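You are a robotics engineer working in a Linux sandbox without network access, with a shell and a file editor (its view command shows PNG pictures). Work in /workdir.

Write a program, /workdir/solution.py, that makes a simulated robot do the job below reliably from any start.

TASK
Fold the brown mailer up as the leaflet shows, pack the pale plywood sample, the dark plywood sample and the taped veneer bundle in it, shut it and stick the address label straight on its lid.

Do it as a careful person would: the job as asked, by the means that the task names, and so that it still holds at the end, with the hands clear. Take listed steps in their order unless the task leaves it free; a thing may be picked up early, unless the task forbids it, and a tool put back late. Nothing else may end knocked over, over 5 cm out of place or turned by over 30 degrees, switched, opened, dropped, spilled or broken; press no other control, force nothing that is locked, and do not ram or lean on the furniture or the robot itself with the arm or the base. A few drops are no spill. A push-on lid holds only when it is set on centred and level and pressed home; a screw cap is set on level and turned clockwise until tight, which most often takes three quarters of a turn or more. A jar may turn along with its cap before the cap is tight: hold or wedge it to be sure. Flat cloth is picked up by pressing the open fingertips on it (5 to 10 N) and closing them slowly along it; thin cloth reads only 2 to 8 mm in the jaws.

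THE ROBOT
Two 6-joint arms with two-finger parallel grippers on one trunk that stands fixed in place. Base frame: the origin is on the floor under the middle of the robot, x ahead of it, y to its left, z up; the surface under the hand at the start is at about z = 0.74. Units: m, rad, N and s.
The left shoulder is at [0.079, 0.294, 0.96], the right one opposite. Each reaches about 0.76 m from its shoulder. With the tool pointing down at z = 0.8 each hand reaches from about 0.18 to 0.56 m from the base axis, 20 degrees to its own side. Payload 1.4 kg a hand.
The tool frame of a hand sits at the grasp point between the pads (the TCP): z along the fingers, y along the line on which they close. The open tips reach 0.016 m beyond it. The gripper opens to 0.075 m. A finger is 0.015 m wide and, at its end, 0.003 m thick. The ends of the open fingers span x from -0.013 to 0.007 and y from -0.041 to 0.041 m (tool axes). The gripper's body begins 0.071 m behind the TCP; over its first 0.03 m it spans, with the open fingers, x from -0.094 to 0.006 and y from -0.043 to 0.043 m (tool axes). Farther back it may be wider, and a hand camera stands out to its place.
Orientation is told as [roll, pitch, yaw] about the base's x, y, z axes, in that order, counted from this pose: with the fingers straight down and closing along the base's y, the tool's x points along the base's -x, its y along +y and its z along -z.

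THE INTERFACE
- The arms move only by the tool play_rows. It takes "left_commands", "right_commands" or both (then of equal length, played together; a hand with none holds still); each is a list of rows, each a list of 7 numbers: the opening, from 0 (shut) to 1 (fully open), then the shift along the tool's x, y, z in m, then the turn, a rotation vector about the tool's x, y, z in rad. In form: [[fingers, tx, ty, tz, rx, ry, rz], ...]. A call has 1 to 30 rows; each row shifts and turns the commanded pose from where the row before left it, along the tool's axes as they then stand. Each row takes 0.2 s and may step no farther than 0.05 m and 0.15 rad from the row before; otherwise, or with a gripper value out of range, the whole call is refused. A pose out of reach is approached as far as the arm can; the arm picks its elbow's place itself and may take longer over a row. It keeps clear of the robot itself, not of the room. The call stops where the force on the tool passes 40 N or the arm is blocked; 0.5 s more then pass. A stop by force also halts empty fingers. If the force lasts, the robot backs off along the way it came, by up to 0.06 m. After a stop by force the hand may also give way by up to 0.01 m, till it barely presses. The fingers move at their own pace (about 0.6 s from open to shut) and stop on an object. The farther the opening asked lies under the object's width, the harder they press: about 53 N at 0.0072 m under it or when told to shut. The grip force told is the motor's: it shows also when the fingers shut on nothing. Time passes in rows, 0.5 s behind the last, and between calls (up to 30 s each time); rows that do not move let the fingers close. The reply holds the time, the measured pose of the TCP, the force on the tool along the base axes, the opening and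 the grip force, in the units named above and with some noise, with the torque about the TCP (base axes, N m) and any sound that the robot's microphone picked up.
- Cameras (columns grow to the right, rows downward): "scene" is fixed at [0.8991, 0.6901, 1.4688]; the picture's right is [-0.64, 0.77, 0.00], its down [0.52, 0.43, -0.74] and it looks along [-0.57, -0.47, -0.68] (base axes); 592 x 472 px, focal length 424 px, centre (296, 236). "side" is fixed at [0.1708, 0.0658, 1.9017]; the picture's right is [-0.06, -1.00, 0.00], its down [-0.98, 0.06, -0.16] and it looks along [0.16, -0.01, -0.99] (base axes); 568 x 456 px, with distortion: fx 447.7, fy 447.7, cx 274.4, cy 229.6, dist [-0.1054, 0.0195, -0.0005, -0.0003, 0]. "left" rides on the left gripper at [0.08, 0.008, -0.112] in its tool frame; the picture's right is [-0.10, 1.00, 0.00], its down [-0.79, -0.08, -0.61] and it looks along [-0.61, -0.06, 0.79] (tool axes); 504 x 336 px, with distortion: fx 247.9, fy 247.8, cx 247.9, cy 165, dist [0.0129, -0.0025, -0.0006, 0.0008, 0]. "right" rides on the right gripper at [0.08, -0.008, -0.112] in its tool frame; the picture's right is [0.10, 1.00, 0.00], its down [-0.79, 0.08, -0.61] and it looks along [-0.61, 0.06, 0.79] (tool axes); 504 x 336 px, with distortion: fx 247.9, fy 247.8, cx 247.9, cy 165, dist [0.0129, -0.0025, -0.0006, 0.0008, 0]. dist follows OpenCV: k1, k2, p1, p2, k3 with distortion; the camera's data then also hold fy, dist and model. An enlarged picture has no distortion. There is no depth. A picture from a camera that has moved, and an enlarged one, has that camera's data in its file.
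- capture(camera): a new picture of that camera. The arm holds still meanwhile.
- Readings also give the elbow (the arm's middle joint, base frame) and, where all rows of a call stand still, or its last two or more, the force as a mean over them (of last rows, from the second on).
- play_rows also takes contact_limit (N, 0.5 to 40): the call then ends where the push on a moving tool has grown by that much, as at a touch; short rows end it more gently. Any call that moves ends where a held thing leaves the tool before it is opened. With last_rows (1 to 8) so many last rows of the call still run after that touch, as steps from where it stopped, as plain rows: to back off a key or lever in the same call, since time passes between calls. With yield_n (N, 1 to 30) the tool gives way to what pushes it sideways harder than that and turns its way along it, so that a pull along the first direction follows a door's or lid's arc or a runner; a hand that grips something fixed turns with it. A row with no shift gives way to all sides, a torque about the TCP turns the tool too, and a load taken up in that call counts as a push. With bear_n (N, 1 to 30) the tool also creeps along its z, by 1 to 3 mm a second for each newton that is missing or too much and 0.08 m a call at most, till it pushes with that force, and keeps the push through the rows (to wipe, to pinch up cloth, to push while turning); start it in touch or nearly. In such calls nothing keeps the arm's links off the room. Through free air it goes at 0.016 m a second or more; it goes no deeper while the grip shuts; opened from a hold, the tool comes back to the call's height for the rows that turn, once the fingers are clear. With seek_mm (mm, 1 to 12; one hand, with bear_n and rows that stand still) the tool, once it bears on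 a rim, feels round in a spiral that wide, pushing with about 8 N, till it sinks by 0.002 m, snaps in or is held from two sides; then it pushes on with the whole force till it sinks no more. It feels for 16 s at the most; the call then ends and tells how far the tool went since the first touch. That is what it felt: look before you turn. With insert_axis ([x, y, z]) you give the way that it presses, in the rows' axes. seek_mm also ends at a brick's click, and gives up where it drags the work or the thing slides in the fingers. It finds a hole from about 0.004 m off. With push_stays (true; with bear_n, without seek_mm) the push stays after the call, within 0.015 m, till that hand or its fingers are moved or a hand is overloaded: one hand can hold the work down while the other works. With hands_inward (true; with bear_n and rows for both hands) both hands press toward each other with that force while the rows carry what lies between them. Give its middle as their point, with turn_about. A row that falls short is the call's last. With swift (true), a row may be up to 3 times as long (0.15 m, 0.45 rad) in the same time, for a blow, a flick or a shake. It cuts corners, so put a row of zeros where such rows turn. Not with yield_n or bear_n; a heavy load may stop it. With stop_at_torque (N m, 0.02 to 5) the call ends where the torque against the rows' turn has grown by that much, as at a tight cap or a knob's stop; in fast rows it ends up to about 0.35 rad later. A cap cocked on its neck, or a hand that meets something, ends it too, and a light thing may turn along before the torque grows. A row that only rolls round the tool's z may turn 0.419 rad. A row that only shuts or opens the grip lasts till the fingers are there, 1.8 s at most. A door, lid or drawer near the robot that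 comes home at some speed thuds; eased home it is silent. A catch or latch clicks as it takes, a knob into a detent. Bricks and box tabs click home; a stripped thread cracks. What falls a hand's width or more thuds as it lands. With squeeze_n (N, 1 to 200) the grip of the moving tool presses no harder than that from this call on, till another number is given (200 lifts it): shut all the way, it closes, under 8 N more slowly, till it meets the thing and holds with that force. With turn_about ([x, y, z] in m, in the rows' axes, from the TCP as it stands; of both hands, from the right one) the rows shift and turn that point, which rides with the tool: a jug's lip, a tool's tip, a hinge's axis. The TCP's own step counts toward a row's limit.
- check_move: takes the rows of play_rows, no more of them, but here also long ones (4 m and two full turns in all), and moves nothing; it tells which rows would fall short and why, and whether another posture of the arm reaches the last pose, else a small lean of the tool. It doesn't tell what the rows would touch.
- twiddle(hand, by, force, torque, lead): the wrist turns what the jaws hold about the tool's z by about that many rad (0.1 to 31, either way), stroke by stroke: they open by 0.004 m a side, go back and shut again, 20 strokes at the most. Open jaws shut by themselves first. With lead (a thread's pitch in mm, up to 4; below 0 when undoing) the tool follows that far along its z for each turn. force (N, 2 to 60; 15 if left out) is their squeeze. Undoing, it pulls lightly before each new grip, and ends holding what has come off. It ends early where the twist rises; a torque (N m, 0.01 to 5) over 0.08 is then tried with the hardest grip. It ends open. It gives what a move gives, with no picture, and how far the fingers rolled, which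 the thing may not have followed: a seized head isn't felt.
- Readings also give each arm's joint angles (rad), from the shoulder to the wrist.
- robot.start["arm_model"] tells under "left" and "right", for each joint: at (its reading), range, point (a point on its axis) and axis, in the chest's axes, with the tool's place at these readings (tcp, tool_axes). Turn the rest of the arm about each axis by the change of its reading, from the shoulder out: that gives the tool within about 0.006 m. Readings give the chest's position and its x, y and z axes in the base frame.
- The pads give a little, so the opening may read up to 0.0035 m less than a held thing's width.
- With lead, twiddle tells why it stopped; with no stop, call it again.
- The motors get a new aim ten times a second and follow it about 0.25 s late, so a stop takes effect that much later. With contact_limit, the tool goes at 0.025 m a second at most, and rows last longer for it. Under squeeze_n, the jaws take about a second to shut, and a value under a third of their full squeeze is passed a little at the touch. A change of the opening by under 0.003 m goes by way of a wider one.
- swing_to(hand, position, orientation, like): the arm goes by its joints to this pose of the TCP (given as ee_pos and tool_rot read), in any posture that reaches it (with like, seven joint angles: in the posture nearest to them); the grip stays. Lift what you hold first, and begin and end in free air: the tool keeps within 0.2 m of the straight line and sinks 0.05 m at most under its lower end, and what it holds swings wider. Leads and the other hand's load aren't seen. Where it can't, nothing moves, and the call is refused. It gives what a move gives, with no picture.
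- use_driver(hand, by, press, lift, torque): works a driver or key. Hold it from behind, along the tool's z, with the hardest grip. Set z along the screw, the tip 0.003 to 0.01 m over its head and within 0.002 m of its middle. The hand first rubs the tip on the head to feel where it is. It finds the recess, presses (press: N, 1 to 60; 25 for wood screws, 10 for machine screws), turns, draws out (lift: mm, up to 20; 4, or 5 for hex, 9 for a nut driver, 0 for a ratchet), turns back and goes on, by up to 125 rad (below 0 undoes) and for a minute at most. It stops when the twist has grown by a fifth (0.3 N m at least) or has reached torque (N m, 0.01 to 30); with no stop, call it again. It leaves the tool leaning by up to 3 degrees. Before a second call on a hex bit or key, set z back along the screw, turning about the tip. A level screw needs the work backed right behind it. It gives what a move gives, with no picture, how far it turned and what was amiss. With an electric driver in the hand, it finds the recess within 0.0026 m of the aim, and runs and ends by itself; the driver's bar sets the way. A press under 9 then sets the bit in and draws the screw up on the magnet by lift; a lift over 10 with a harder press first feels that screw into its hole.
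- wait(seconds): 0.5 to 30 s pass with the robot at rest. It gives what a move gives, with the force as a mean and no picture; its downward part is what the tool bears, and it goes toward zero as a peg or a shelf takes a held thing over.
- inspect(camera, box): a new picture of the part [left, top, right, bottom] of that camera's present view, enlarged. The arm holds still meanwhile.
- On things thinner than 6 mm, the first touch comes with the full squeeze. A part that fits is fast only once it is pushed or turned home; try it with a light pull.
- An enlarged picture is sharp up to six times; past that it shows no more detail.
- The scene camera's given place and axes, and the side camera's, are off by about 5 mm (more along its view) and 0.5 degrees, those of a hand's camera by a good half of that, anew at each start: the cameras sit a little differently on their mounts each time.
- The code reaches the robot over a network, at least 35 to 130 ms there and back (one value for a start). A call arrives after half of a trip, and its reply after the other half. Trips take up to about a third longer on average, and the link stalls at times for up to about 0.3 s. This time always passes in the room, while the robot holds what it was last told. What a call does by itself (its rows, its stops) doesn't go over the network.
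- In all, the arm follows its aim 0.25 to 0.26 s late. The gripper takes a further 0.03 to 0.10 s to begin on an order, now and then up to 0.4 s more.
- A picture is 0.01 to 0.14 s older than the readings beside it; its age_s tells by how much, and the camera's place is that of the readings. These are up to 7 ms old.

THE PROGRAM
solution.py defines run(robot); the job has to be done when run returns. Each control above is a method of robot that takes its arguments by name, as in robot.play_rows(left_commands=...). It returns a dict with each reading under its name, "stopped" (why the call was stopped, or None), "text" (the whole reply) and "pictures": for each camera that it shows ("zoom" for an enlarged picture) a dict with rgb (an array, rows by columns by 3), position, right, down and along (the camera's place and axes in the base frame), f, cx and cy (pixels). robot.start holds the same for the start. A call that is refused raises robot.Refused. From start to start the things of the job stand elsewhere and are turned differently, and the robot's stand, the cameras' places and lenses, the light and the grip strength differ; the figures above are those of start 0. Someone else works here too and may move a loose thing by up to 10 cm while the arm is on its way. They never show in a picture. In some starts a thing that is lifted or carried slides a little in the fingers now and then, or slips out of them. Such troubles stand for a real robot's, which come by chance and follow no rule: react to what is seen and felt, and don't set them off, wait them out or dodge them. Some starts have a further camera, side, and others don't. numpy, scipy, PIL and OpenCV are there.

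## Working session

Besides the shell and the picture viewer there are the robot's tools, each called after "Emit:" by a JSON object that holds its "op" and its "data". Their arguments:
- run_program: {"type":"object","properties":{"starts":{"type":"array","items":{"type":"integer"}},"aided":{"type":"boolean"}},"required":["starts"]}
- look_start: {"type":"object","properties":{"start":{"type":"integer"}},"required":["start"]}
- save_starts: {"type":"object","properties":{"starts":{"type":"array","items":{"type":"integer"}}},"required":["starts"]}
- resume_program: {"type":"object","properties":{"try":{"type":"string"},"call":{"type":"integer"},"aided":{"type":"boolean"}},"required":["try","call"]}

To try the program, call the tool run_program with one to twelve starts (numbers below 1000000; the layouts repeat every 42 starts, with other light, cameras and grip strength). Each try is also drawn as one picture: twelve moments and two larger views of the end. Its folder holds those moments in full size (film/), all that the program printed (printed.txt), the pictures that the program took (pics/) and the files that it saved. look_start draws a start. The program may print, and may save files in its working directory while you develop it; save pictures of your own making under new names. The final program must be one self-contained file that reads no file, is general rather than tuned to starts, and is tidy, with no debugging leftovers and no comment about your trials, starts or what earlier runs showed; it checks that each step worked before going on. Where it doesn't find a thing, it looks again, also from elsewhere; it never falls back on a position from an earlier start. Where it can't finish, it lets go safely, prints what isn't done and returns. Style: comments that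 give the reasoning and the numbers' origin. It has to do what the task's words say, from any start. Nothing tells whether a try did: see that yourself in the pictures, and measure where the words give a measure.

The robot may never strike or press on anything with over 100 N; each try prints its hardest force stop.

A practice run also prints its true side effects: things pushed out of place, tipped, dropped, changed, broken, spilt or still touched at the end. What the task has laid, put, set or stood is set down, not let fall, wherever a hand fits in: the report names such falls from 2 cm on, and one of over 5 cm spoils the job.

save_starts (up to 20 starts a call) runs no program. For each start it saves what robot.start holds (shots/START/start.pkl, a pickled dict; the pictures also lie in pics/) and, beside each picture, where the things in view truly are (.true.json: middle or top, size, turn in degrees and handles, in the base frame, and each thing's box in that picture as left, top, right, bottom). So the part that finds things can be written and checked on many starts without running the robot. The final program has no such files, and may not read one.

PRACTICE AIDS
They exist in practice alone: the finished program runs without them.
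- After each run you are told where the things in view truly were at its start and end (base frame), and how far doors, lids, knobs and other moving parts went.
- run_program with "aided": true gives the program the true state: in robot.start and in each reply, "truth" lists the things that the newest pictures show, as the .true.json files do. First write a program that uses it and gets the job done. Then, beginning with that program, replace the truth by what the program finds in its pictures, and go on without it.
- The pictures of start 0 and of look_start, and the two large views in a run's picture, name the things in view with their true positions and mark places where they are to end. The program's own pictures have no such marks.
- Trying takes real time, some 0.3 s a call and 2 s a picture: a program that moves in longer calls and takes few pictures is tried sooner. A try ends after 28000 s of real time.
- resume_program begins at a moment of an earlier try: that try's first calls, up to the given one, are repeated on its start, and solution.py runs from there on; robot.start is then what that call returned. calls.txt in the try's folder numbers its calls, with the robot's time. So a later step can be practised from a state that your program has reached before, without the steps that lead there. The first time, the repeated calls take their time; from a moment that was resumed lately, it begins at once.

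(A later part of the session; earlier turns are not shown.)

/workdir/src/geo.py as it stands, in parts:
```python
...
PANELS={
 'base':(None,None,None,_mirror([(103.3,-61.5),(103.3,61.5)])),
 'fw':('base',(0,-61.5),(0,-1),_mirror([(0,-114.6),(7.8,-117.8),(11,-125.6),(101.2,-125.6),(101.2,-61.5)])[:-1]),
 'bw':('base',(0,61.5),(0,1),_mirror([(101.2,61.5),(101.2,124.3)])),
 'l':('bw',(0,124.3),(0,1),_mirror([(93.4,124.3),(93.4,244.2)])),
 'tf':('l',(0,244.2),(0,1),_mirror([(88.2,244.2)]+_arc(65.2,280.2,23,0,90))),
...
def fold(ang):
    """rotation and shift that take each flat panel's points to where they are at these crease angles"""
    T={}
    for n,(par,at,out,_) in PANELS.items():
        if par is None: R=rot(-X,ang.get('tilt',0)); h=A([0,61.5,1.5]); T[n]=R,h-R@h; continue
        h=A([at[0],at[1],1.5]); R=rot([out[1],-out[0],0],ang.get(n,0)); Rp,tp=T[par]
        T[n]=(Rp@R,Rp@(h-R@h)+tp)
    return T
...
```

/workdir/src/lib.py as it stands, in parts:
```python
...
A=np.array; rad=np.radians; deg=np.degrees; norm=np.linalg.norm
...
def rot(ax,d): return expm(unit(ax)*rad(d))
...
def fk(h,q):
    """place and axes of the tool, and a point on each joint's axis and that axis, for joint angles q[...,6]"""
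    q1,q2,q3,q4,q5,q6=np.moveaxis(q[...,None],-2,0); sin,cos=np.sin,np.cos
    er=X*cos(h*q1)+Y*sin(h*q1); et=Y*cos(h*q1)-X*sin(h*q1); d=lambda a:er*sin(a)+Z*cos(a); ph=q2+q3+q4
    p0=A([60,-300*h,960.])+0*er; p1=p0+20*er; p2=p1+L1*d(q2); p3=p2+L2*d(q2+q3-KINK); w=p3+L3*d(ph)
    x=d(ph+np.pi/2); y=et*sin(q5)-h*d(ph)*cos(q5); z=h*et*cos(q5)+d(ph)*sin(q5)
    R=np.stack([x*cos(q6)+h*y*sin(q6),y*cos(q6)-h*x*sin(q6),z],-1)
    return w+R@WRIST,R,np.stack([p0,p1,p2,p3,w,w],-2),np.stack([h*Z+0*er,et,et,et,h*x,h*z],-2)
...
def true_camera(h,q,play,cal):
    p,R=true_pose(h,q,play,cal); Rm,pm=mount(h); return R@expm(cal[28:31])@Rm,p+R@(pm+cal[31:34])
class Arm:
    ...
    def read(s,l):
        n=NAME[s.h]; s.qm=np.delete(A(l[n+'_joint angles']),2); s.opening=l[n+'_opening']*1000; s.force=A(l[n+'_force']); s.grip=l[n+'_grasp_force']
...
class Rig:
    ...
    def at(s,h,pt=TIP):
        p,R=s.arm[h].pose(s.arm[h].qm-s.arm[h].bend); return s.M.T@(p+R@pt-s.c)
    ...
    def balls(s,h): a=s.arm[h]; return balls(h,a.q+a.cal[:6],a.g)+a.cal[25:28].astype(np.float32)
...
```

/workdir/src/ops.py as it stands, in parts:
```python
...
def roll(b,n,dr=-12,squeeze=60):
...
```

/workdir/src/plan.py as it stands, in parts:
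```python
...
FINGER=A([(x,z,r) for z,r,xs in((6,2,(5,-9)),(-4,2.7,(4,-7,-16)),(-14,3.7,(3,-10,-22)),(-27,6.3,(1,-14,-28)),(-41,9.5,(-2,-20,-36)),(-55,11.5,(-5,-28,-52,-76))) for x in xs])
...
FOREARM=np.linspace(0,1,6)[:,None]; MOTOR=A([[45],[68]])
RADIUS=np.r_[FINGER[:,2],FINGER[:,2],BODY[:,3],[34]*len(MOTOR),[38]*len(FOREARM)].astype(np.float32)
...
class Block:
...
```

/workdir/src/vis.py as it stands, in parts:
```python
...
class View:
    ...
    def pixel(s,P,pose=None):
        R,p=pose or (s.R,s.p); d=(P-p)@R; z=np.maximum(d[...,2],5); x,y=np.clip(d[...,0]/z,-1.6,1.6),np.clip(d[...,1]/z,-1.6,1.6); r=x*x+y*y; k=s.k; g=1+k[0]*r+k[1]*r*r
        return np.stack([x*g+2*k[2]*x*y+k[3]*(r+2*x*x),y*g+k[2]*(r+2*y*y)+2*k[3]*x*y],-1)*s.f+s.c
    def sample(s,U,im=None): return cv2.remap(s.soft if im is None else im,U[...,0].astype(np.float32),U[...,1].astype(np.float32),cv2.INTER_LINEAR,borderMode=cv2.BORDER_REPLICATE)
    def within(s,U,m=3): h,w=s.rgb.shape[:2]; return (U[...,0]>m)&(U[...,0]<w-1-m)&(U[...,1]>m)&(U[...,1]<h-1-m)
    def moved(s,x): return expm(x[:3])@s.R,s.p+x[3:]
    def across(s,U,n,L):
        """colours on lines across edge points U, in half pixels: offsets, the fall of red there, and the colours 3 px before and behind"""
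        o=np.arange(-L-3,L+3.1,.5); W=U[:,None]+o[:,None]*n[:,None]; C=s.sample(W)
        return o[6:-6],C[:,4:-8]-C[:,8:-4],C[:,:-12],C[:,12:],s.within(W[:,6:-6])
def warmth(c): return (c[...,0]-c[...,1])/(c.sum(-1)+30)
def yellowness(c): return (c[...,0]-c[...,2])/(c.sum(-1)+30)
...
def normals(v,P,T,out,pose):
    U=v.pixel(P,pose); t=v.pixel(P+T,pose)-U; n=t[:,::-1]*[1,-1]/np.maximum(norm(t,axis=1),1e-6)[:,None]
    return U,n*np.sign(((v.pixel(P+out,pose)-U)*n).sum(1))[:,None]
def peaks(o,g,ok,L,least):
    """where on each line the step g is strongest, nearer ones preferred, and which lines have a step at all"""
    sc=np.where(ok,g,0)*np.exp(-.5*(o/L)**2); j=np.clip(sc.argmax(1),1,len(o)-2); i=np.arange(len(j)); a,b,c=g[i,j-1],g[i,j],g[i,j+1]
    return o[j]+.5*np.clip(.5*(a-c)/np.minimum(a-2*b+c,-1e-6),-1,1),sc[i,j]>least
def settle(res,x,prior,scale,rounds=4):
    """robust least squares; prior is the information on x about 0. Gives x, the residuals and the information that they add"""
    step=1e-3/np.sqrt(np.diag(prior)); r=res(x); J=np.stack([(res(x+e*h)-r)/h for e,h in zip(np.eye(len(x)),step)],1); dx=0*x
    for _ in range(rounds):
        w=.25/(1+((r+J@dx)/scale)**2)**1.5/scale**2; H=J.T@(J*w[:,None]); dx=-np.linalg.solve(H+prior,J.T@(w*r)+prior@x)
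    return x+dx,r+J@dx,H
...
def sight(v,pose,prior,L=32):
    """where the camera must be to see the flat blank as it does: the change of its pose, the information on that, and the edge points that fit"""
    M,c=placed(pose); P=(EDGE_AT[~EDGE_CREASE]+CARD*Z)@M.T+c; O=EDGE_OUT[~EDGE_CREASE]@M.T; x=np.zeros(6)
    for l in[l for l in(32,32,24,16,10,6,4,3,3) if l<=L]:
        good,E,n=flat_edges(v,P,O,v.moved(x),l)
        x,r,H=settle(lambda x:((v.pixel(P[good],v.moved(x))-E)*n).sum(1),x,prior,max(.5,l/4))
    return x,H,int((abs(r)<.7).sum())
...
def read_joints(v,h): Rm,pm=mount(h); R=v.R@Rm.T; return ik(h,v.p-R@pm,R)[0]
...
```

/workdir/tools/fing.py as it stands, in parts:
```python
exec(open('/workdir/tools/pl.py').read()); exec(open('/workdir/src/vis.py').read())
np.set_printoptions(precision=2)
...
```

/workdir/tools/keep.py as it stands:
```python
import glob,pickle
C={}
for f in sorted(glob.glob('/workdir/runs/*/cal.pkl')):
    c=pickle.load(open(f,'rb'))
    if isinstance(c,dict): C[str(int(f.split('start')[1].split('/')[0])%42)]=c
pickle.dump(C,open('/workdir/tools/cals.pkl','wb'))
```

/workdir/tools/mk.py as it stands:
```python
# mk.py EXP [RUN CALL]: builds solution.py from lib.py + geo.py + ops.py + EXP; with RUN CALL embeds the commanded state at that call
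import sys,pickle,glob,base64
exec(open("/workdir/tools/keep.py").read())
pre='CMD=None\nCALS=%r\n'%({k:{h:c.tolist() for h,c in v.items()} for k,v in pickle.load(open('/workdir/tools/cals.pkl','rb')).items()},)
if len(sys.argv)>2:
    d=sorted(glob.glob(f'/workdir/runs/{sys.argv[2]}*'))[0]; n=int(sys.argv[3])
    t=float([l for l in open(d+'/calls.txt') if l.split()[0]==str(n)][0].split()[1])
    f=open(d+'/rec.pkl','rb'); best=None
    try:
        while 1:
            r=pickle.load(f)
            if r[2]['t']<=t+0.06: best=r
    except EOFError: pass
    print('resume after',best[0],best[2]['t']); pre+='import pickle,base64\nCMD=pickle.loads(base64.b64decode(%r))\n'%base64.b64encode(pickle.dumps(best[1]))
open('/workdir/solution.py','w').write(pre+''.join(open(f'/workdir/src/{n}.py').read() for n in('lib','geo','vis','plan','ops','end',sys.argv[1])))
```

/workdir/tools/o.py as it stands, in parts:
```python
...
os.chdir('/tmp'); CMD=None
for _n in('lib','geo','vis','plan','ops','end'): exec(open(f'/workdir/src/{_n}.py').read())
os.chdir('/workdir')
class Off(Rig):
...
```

```bash
cd /workdir; export OMP_NUM_THREADS=1; cat > src/see.py <<'E'
# ---- the things on the table ----
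CELL=5; GRID=np.stack(np.meshgrid(np.arange(100,1000,CELL),np.arange(-750,751,CELL),[0.],indexing='ij'),-1)[:,:,0]
LIMBS=np.split(np.arange(len(RADIUS)+2),np.cumsum([len(FINGER),len(FINGER),12,3,3,len(MOTOR),len(FOREARM)]))
def mask_arms(v,postures):
    """marks the pixels that the arms may cover, limb by limb"""
    v.open=np.ones(v.rgb.shape[:2],np.uint8); ring=A([[np.cos(a),np.sin(a)] for a in rad(np.arange(0,360,30))])@v.R[:,:2].T
    for h,(q,opening,shift) in postures.items():
        B=np.r_[balls(h,q,opening),fk(h,q)[2][1:3]]+shift; far=norm(B-v.p,axis=1); r=np.r_[RADIUS,55,55]+np.minimum(.05*far,16)
        for limb in LIMBS:
            k=limb[((B[limb]-v.p)@v.R[:,2]>r[limb])&(far[limb]>60)]
            if len(k): cv2.fillConvexPoly(v.open,cv2.convexHull(v.pixel(B[k,None]+r[k,None,None]*ring).reshape(-1,2).astype(np.int32)),0)
def laid_out(views,z,*tests):
    """for each test of colour, the share of the views in which a cell at height z passes it; sharper views count more"""
    total=0; weight=1e-9
    for v in views:
        P=GRID+z*Z; U=v.pixel(P); c=v.sample(U); w=v.shows(P,U)*(v.p[2]-z)/norm(P-v.p,axis=-1)**2; total=total+A([t(c) for t in tests])*w; weight=weight+w
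    return (total/weight).astype(np.float32)
def rectangle(half,centre=(0,0)):
    t=np.stack(np.meshgrid(*[np.arange(-120,121,CELL)]*2,indexing='ij'),-1); return (np.abs(t-centre)<=half).all(-1).astype(np.float32)
def match(layers,yaws):
    """the best score at each cell, and its yaw, of templates laid over their maps"""
    turned=lambda t,a:cv2.warpAffine(t,cv2.getRotationMatrix2D((len(t)//2,len(t)//2),float(a),1),t.shape)/np.abs(t).sum()
    scores=A([sum(cv2.filter2D(m,-1,turned(t,a),borderType=cv2.BORDER_CONSTANT) for m,t in layers) for a in yaws]); return scores.max(0),A(yaws)[scores.argmax(0)]
def footprint(b,grow=0):
    """the cells that the mailer covers, seen from above"""
    m=np.zeros(GRID.shape[:2],np.uint8)
    for n,(R,t) in fold(b.ang).items():
        P=(A([[x,y,0] for x,y in PANELS[n][3]])@R.T+t)@b.M.T+b.c; cv2.fillPoly(m,[np.round((P-GRID[0,0])[:,1::-1]/CELL).astype(np.int32)],1)
    return cv2.distanceTransform(1-m,cv2.DIST_L2,5)*CELL<=grow
def is_wood(c): return (warmth(c)>-.005)&(yellowness(c)>.05)
def is_white(c): return (c.min(-1)>125)&(np.abs(yellowness(c))<.05)
def is_dark(c): return (c.max(-1)<125)&(warmth(c)>-.035)&(yellowness(c)<.03)
SAMPLE=A([50,24,9.]); LABEL=A([33,45,0.]); LABEL_Z=815.
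def fit_block(views,pose,half,z,inner,outer,step,reach=(12,8,5,3,3)):
    """fits a block's outline to the pictures. Gives its pose and the share of its outline that was found"""
    corners=A([[x,y,u] for x in(-1,1) for y in(-1,1) for u in(-1,1)])*half; at=lambda x,P:P@rot(Z,pose[2]+x[2]).T+[pose[0]+x[0],pose[1]+x[1],z]; x=np.zeros(3); u=np.linspace(.12,.88,12)[:,None,None]
    for L in reach:
        found=[]; tried=1e-9
        for v in views:
            a=corners[cv2.convexHull(v.pixel(at(x,corners)).astype(np.float32),returnPoints=False)[:,0]]; d=np.roll(a,-1,0)-a; k=norm(d,axis=1)>30; P=(a[k]+u*d[k]).reshape(-1,3); T=np.tile(d[k]/50,(len(u),1))
            U,n=normals(v,at(x,P),at(x,T)-at(x,0*T),at(x,P/50)-at(x,0*P),None); o,fall,c,e,ok=v.across(U,n,L); shown=v.shows(at(x,P),U)
            off,good=peaks(o,step(fall,c),ok&inner(c)&outer(e),L,.04); good&=shown; found.append((v,P[good],(U+off[:,None]*n)[good],n[good])); tried+=shown.sum()
        x,r,_=settle(lambda x:np.concatenate([((v.pixel(at(x,P))-E)*n).sum(1) for v,P,E,n in found]),x,np.diag(1/A([25,25,20.])**2),max(.7,L/4))
    return pose+x,(np.abs(r)<1.5).sum()/max(tried,24)
def greening(fall,c): return (fall[...,0]-fall[...,1]+.3*np.abs(fall[...,0]))/(c.mean(-1)+20)
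def find_samples(views,mailer):
    """poses of the wooden blocks that lie free on the table, the surer ones first"""
    wood,table=laid_out(views,TABLE+9,is_wood,is_table); wood[mailer]=0; table[mailer]=.7; inside=rectangle((50,22)); ring=rectangle((72,47))-rectangle((57,32))
    score,yaw=match([(wood-table,inside),(table-wood,ring)],range(0,180,6)); score[mailer]=0; found=[]
    while score.max()>1:
        i=np.unravel_index(score.argmax(),score.shape); found.append((A([*GRID[i][:2],yaw[i]]),score[i])); score[norm(GRID-GRID[i],axis=-1)<50]=0
    return found
def fit_sample(views,pose): return fit_block(views,pose,SAMPLE,TABLE+9,is_wood,is_table,greening)
def find_label(views):
    """the white label lies on the dark feeder, which reaches out behind it"""
    white,dark=laid_out(views,LABEL_Z,is_white,is_dark); score,yaw=match([(white-.5*dark,rectangle((30,42))),(dark-white,rectangle((55,52),(0,38))*(1-rectangle((38,50))))],range(-270,90,5))
    i=np.unravel_index(score.argmax(),score.shape); return A([*GRID[i][:2],yaw[i]]),score[i]
def fit_label(views,pose): return fit_block(views,pose,LABEL,LABEL_Z,lambda c:c.min(-1)>110,lambda c:~is_white(c),lambda fall,c:fall[...,2]/(c[...,2]+20),(8,5,3,3))
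class Clutter:
    """whatever hides the table and is nothing known; it is taken to be as high as the leaflet's stand"""
    def __init__(s,views,known):
        bare=np.any([laid_out([v],TABLE,is_table)[0]>.5 for v in views],0); s.table=cv2.morphologyEx((bare|known).astype(np.uint8),cv2.MORPH_CLOSE,np.ones((3,3)))
        solid=cv2.morphologyEx(1-s.table,cv2.MORPH_OPEN,np.ones((7,7)))*(GRID[...,0]>480)*(np.abs(GRID[...,1])<470+.5*(GRID[...,0]-480)); s.gap=cv2.distanceTransform(1-solid.astype(np.uint8),cv2.DIST_L2,5)*CELL
    def away(s,P): return np.hypot(lookup(s.gap,P),np.maximum(P[...,2]-TABLE-280,0))
def lookup(m,P): return m[tuple(np.clip(((P[...,k]-GRID[0,0,k])/CELL+.5).astype(int),0,m.shape[k]-1) for k in(0,1))]
E
python3 - <<'E'
s=open('/workdir/src/vis.py').read()
s=s.replace("    def moved(s,x):","    def shows(s,P,U): return s.within(U)&((P-s.p)@s.R[:,2]>.55*norm(P-s.p,axis=-1))&(s.sample(U[None] if U.ndim==2 else U,s.open).reshape(U.shape[:-1])>0)\n    def moved(s,x):")
open('/workdir/src/vis.py','w').write(s)
for f in('tools/mk.py','tools/o.py'):
    s=open('/workdir/'+f).read(); s=s.replace("'vis','plan','ops'","'vis','plan','see','ops'"); open('/workdir/'+f,'w').write(s)
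E
cat > tools/s58.py <<'E'
exec(open('/workdir/tools/o.py').read())
import glob
def load(d,only=None):
    D=pickle.load(open(d+'/shots.pkl','rb')); th=D['th']; m=th['brown mailer']; pose=[m['centre'][0]*1000,m['centre'][1]*1000,m['yaw']]; vs=[]; fix={}
    for s in D['shots']:
        v=View({**s['pic'],'rgb':cv2.imdecode(s['pic']['rgb'],1)}); v.tag=s['tag']; v.cam=s['cam']
        if s['h']: v.R,v.p=true_camera(s['h'],read_joints(v,s['h']),s['play'],D['cal'][s['h']])
        else:
            if v.cam not in fix: fix[v.cam]=v.moved(sight(v,pose,np.diag(1/v.spread**2),16)[0])
            v.R,v.p=fix[v.cam]
        mask_arms(v,{h:(q+D['cal'][h][:6],75,D['cal'][h][25:28]) for h,q in s['q'].items()}); vs.append(v)
    things={n.split()[0]:A([t['centre'][0]*1000,t['centre'][1]*1000,t['yaw']]) for n,t in th.items() if 'sample' in n or 'bundle' in n or n=='address label'}
    return vs,pose,things
E
cat > /tmp/t.py <<'E'
exec(open('/workdir/tools/s58.py').read())
ims=[]
for d in sorted(glob.glob('runs/058_*')):
    vs,pose,things=load(d); b=Off(pose); t0=time.time(); use=[v for v in vs if v.tag in('fixed','gaze','away','look') and v.cam!='side']; o=d[-7:]
    found=find_samples(use,footprint(b,5)); known=footprint(b,12)
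    for p,sc in found:
        n=min(things,key=lambda n:norm(things[n][:2]-p[:2])); e=lambda p:np.r_[(p-things[n])[:2],((p-things[n])[2]+90)%180-90]
        q,share=fit_sample([v for v in vs if v.tag==n],p) if any(v.tag==n for v in vs) else(p,0); o+=f' | {n[:2]} {sc:.2f} {e(p).round()}{e(q)} {share:.2f}'; known|=Block([*p[:2],0],p[2],SAMPLE).away(GRID)<20
    p,sc=find_label(use); q,share=fit_label([v for v in vs if v.tag=='label'],p); print(o,f'| L {sc:.2f}',(p-things['address']).round(),q-things['address'],round(share,2),round(time.time()-t0,1))
    known|=Block([*(p[:2]+38*rot(Z,p[2])[:2,1]),0],p[2],[60,60,9]).away(GRID)<45
    c=Clutter(use,known); im=np.stack(laid_out(use,TABLE,lambda c:c[...,2],lambda c:c[...,1],lambda c:c[...,0]),-1); im[c.gap==0]=im[c.gap==0]*.5+[0,0,127]; im[(c.table==0)&(c.gap>0)]*=[1.6,.6,.6]; ims.append(cv2.resize(np.clip(im,0,255).astype(np.uint8)[::-1,::-1],None,fx=1.5,fy=1.5))
cv2.imwrite('view/s.png',np.vstack([np.hstack(ims[i:i+4]) for i in(0,4,8)]))
E
python3 /tmp/t.py
```

```text
_start1 | ta 1.79 [5. 1. 3.][ 2.8 -1.9  1.9] 0.98 | pa 1.52 [-1.  0. -7.][-1.1  2.7 -0.2] 1.00 | da 1.50 [3. 6. 0.][-0.7  4.5  0.3] 1.00 | L 1.61 [7. 0. 3.] [ 2.3 -0.4  0.5] 0.96 3.2
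start13 | ta 1.68 [ 1.  2. -3.][ 2.8 -3.7  2.4] 0.84 | da 1.66 [2. 1. 3.][ 1.9  3.2 -0.4] 1.00 | pa 1.48 [-1.  2.  2.][-0.6  3.3 -0.1] 0.40 | L 1.63 [ 4. -2.  2.] [ 1.6 -0.9 -0.4] 0.96 3.0
start20 | ta 1.89 [ 1. -1.  3.][-0.7 -3.   1.5] 0.92 | pa 1.77 [-1.  5.  1.][0.6 2.8 0.1] 0.80 | da 1.66 [ 5.  0. -3.][2.5 3.5 0.1] 1.00 | L 1.81 [-1. -2.  2.] [ 0.8 -3.1  0.2] 0.73 3.0
start25 | da 1.71 [-1. -1.  0.][ 0.1  0.8 -0.6] 0.98 | ta 1.65 [ 2. -1.  0.][ 3.3 -2.7  1.6] 0.96 | pa 1.65 [-1.  3.  3.][-0.3  0.  -0.1] 0.81 | L 1.80 [ 3. -1. -2.] [ 2.9 -2.2  0.5] 0.75 3.0
start26 | da 1.70 [ 0. -1. -2.][-0.5  3.9  0.2] 1.00 | ta 1.69 [ 4. -1. -2.][ 3.1 -3.1  0.4] 0.94 | pa 1.65 [-3. -3.  0.][-1.6  1.8  0.2] 0.74 | L 1.43 [5. 2. 2.] [ 3.4  0.2 -0.1] 0.96 3.0
start29 | da 1.66 [4. 1. 0.][ 2.5  1.3 -0.3] 1.00 | ta 1.62 [-7. -1.  1.][ 0.1 -3.4  1.6] 0.85 | pa 1.61 [2. 4. 2.][ 1.7  3.1 -1.9] 0.64 | ad 1.01 [463. -22. -68.][463. -22. -68.] 0.00 | L 1.64 [-2. -2. -3.] [-1.4 -3.9  0.1] 0.92 3.1
start31 | ta 1.75 [-2.  1. -1.][-3.1  0.   1.6] 0.91 | da 1.70 [ 6.  1. -1.][ 3.1  2.2 -0.8] 1.00 | pa 1.26 [-1. -1. -1.][ 2.4  2.5 -0.3] 0.69 | L 1.64 [-3.  0.  0.] [-1.5 -0.6 -0.2] 0.96 3.0
start38 | ta 1.68 [-1. -2.  3.][ 0.2 -1.9  0.7] 0.79 | da 1.59 [ 3.  4. -3.][2.6 3.9 0.3] 1.00 | pa 1.58 [-1.  3.  3.][-0.4  2.2  0.4] 0.87 | L 1.72 [ 2. -5.  1.] [ 0.5 -1.3  0.5] 0.9 3.0
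start40 | pa 1.81 [-3.  4. -2.][ 1.7  2.9 -0.1] 1.00 | ta 1.75 [ 4. -3.  0.][ 3.  -2.8 -2.3] 0.73 | da 1.73 [2. 0. 1.][2.6 0.3 0.2] 1.00 | L 1.56 [ 0. -3.  1.] [-0.4 -2.9  0.3] 0.91 3.0
_start5 | ta 1.75 [2. 0. 4.][ 3.5 -4.3  1.8] 0.92 | da 1.67 [1. 5. 6.][-1.3  2.4  0.4] 0.98 | pa 1.42 [-5.  1.  9.][-2.8  1.5  0.6] 1.00 | L 1.57 [ 4.  1. -2.] [2.5 0.  0.4] 0.94 3.0
_start7 | ta 1.67 [-1. -2. -1.][ 2.6 -3.1  0.7] 0.94 | pa 1.64 [-2.  3.  0.][-1.6  1.9  0.7] 1.00 | da 1.48 [-1.  3. -3.][0.6 4.1 0.5] 1.00 | L 1.51 [ 3. -3.  4.] [ 3.2 -1.2 -0.3] 0.96 3.0
_start9 | da 1.76 [ 5.  3. -2.][ 3.2  2.6 -1.3] 1.00 | pa 1.68 [ 5.  6. -1.][2.4 4.5 0.1] 0.90 | ta 1.61 [-7. -2.  1.][-2.5 -2.5  0.4] 0.90 | L 1.34 [ 0. -4. -3.] [-0.1 -3.9 -0.8] 0.96 3.0
```

View /workdir/view/s.png

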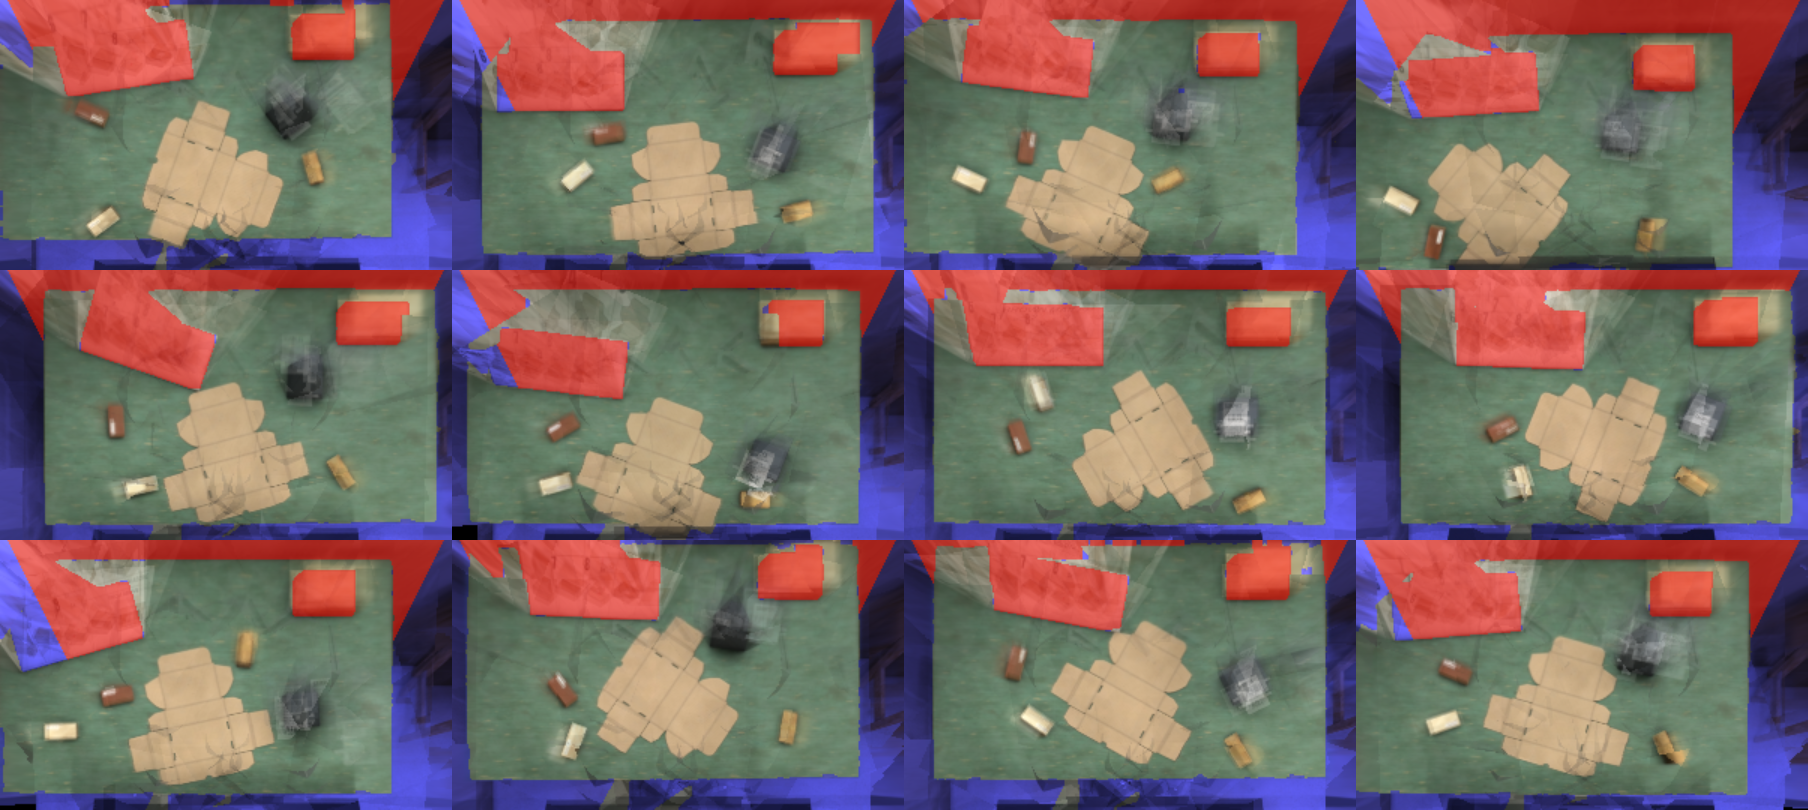

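```bash
cd /workdir; for f in $(grep -l "^haul" runs/05[4-9]*/log.txt runs/06*/log.txt); do echo $f; grep -E -B2 -A1 "^haul" $f | grep -vE "^(EAR|anchor)" | cut -c1-150 | head -6; grep "^plan haul" $f; done 2>&1 | head -70
```

```text
runs/055_start33/log.txt
tilt 62.9 R[127 66 6] d[1 2 0] F[-1 4 3] o54 box[0 0 1]1/0 bw=13
haul 64.1 R[121 41 10] d[1 -2 1] F[-2 3 -1] o54 box[-9 -18 4]-3/2 bw=6
open 65.4 R[124 63 10] d[-1 1 4] F[1 -1 1] o62 box[-2 -5 4]2/1 bw=-1
plan haul 0.0 right (1, 1, 1, 26)
runs/055_start37/log.txt
tilt 67.2 L[127 -67 7] d[1 -3 1] F[-3 -3 5] o55 box[0 -1 1]0/0 fw=13
haul 70.2 L[83 -88 9] d[-9 21 1] F[-3 2 1] o55 box[-13 22 4]-21/1 fw=7
open 71.5 L[123 -59 7] d[-1 3 1] F[1 0 1] o62 box[-26 1 2]8/0 fw=0
plan haul 0.0 left (1, -1, -1, 26)
runs/055_start75/log.txt
tilt 46.6 R[126 66 5] d[0 2 0] F[-2 3 3] o54 bw=12
haul 47.8 R[120 43 10] d[0 0 1] F[-2 3 -2] o54 box[-11 -14 4]-3/2 bw=6
open 49.0 R[122 66 9] d[-3 4 2] F[0 -2 0] o62 box[-4 -2 4]1/1 bw=-1
plan haul 0.0 right (1, 1, 1, 26)
runs/055_start79/log.txt
tilt 72.5 L[126 -66 7] d[0 -2 2] F[-2 -4 4] o55 box[0 -1 1]0/0 fw=13
haul 75.6 L[87 -88 13] d[-5 20 5] F[0 4 0] o55 box[-12 20 5]-21/2 fw=6
open 76.9 L[127 -60 10] d[2 2 3] F[1 2 0] o62 box[-28 0 2]7/0 fw=0 rfe=1
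plan haul 0.0 left (1, -1, -1, 26)
runs/056_start33/log.txt
tilt 44.1 R[126 66 6] d[0 2 0] F[-2 3 3] o54 box[0 0 1]0/0 bw=13
haul 45.3 R[121 39 8] d[1 -3 -1] F[-1 3 -1] o54 box[-9 -18 3]-3/1 bw=7
open 46.6 R[125 60 6] d[0 -2 0] F[1 -2 0] o62 box[0 -10 2]0/0 bw=-0
plan haul 0.0 right (1, 1, 1, 26)
runs/056_start37/log.txt
tilt 60.9 L[125 -66 6] d[-1 -2 1] F[-1 -2 3] o55 fw=12
haul 63.4 L[37 -88 13] d[5 2 5] F[2 2 0] o55 box[-60 14 5]-19/3 bw=2 fw=5
open 64.7 L[126 -64 9] d[1 -2 2] F[1 2 -1] o62 box[3 5 3]-2/1 fw=0
plan haul 0.0 left (1, -1, -1, 26)
runs/056_start41/log.txt
tilt 81.9 R[127 -64 7] d[1 0 1] F[0 -4 4] o54 box[0 -1 1]-1/0 fw=13
haul 84.7 R[49 -127 15] d[-4 7 7] F[0 2 0] o54 box[-36 -14 7]-27/3 fw=4 row=-2
open 86.0 R[123 -63 11] d[-3 0 5] F[-1 1 0] o62 box[-7 5 2]0/0 fw=1 row=-0
plan haul 0.0 right (1, -1, 1, 26)
runs/056_start75/log.txt
tilt 60.4 R[127 66 5] d[1 2 0] F[0 3 4] o54 box[-1 1 1]1/0 bw=13
haul 61.5 R[122 40 7] d[2 -2 -2] F[-2 3 -1] o54 box[-9 -18 3]-3/1 bw=6
open 62.8 R[126 61 6] d[1 -1 -1] F[2 -2 1] o62 box[-2 -6 2]1/0 bw=-1
plan haul 0.0 right (1, 1, 1, 26)
runs/056_start79/log.txt
tilt 61.6 L[125 -67 6] d[-1 -2 1] F[-3 -3 5] o55 box[0 -1 1]0/0 fw=13
haul 64.2 L[36 -86 11] d[3 4 3] F[3 1 0] o55 box[-62 16 4]-19/2 fw=6
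open 65.5 L[123 -62 6] d[-1 0 -1] F[1 2 0] o62 box[0 6 2]-2/0 fw=0
plan haul 0.0 left (1, -1, -1, 26)
runs/057_start33/log.txt
tilt 43.6 R[127 65 5] d[1 1 0] F[-1 4 3] o54 box[0 0 1]0/0 bw=12
haul 44.9 R[121 39 9] d[1 -4 0] F[-2 3 -1] o54 box[-10 -18 4]-3/2 bw=6
open 46.1 R[125 61 6] d[0 -1 0] F[2 -2 0] o62 box[-2 -5 3]1/0 bw=-0
plan haul 0.0 right (1, 1, 1, 26)
runs/057_start37/log.txt
tilt 61.3 L[125 -66 7] d[-1 -2 2] F[0 -2 4] o55 fw=12
haul 63.8 L[38 -84 12] d[5 5 4] F[0 0 1] o55 box[-61 16 4]-18/2 bw=2 fw=5
open 65.1 L[126 -59 8] d[1 2 2] F[0 2 -1] o62 box[3 12 2]0/0 bw=-0 fw=0 rfe=1
plan haul 0.0 left (1, -1, -1, 26)
runs/057_start75/log.txt
tilt 60.2 R[127 65 5] d[1 1 0] F[-1 5 3] o54 box[-1 0 1]0/0 bw=14
haul 61.5 R[118 44 12] d[-2 1 3] F[-2 4 -1] o54 box[-14 -13 6]-4/3 bw=7
open 62.8 R[121 66 12] d[-4 4 5] F[0 -2 1] o62 box[-6 -1 5]1/2 bw=-0
plan haul 0.0 right (1, 1, 1, 26)
runs/057_start79/log.txt
tilt 65.2 L[126 -66 6] d[0 -2 0] F[-4 -5 6] o55 box[0 0 1]0/0 fw=13
haul 67.8 L[39 -84 13] d[7 6 5] F[3 0 -1] o55 box[-59 18 5]-19/3 bw=2 fw=5
open 69.1 L[127 -59 9] d[3 3 3] F[0 2 -1] o62 box[3 9 3]-1/1 fw=0
plan haul 0.0 left (1, -1, -1, 26)
runs/057_start83/log.txt
tilt 94.9 R[127 -67 6] d[1 -3 1] F[-1 -3 3] o54 box[0 -3 1]-1/0 fw=14
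haul 97.7 R[51 -128 14] d[-2 7 6] F[-1 3 -1] o54 box[-30 -12 6]-28/3 fw=5 row=-2
open 99.0 R[125 -62 9] d[-1 1 3] F[-1 1 0] o62 box[-3 9 2]-1/0 fw=0 row=0
plan haul 0.0 right (1, -1, 1, 26)
```

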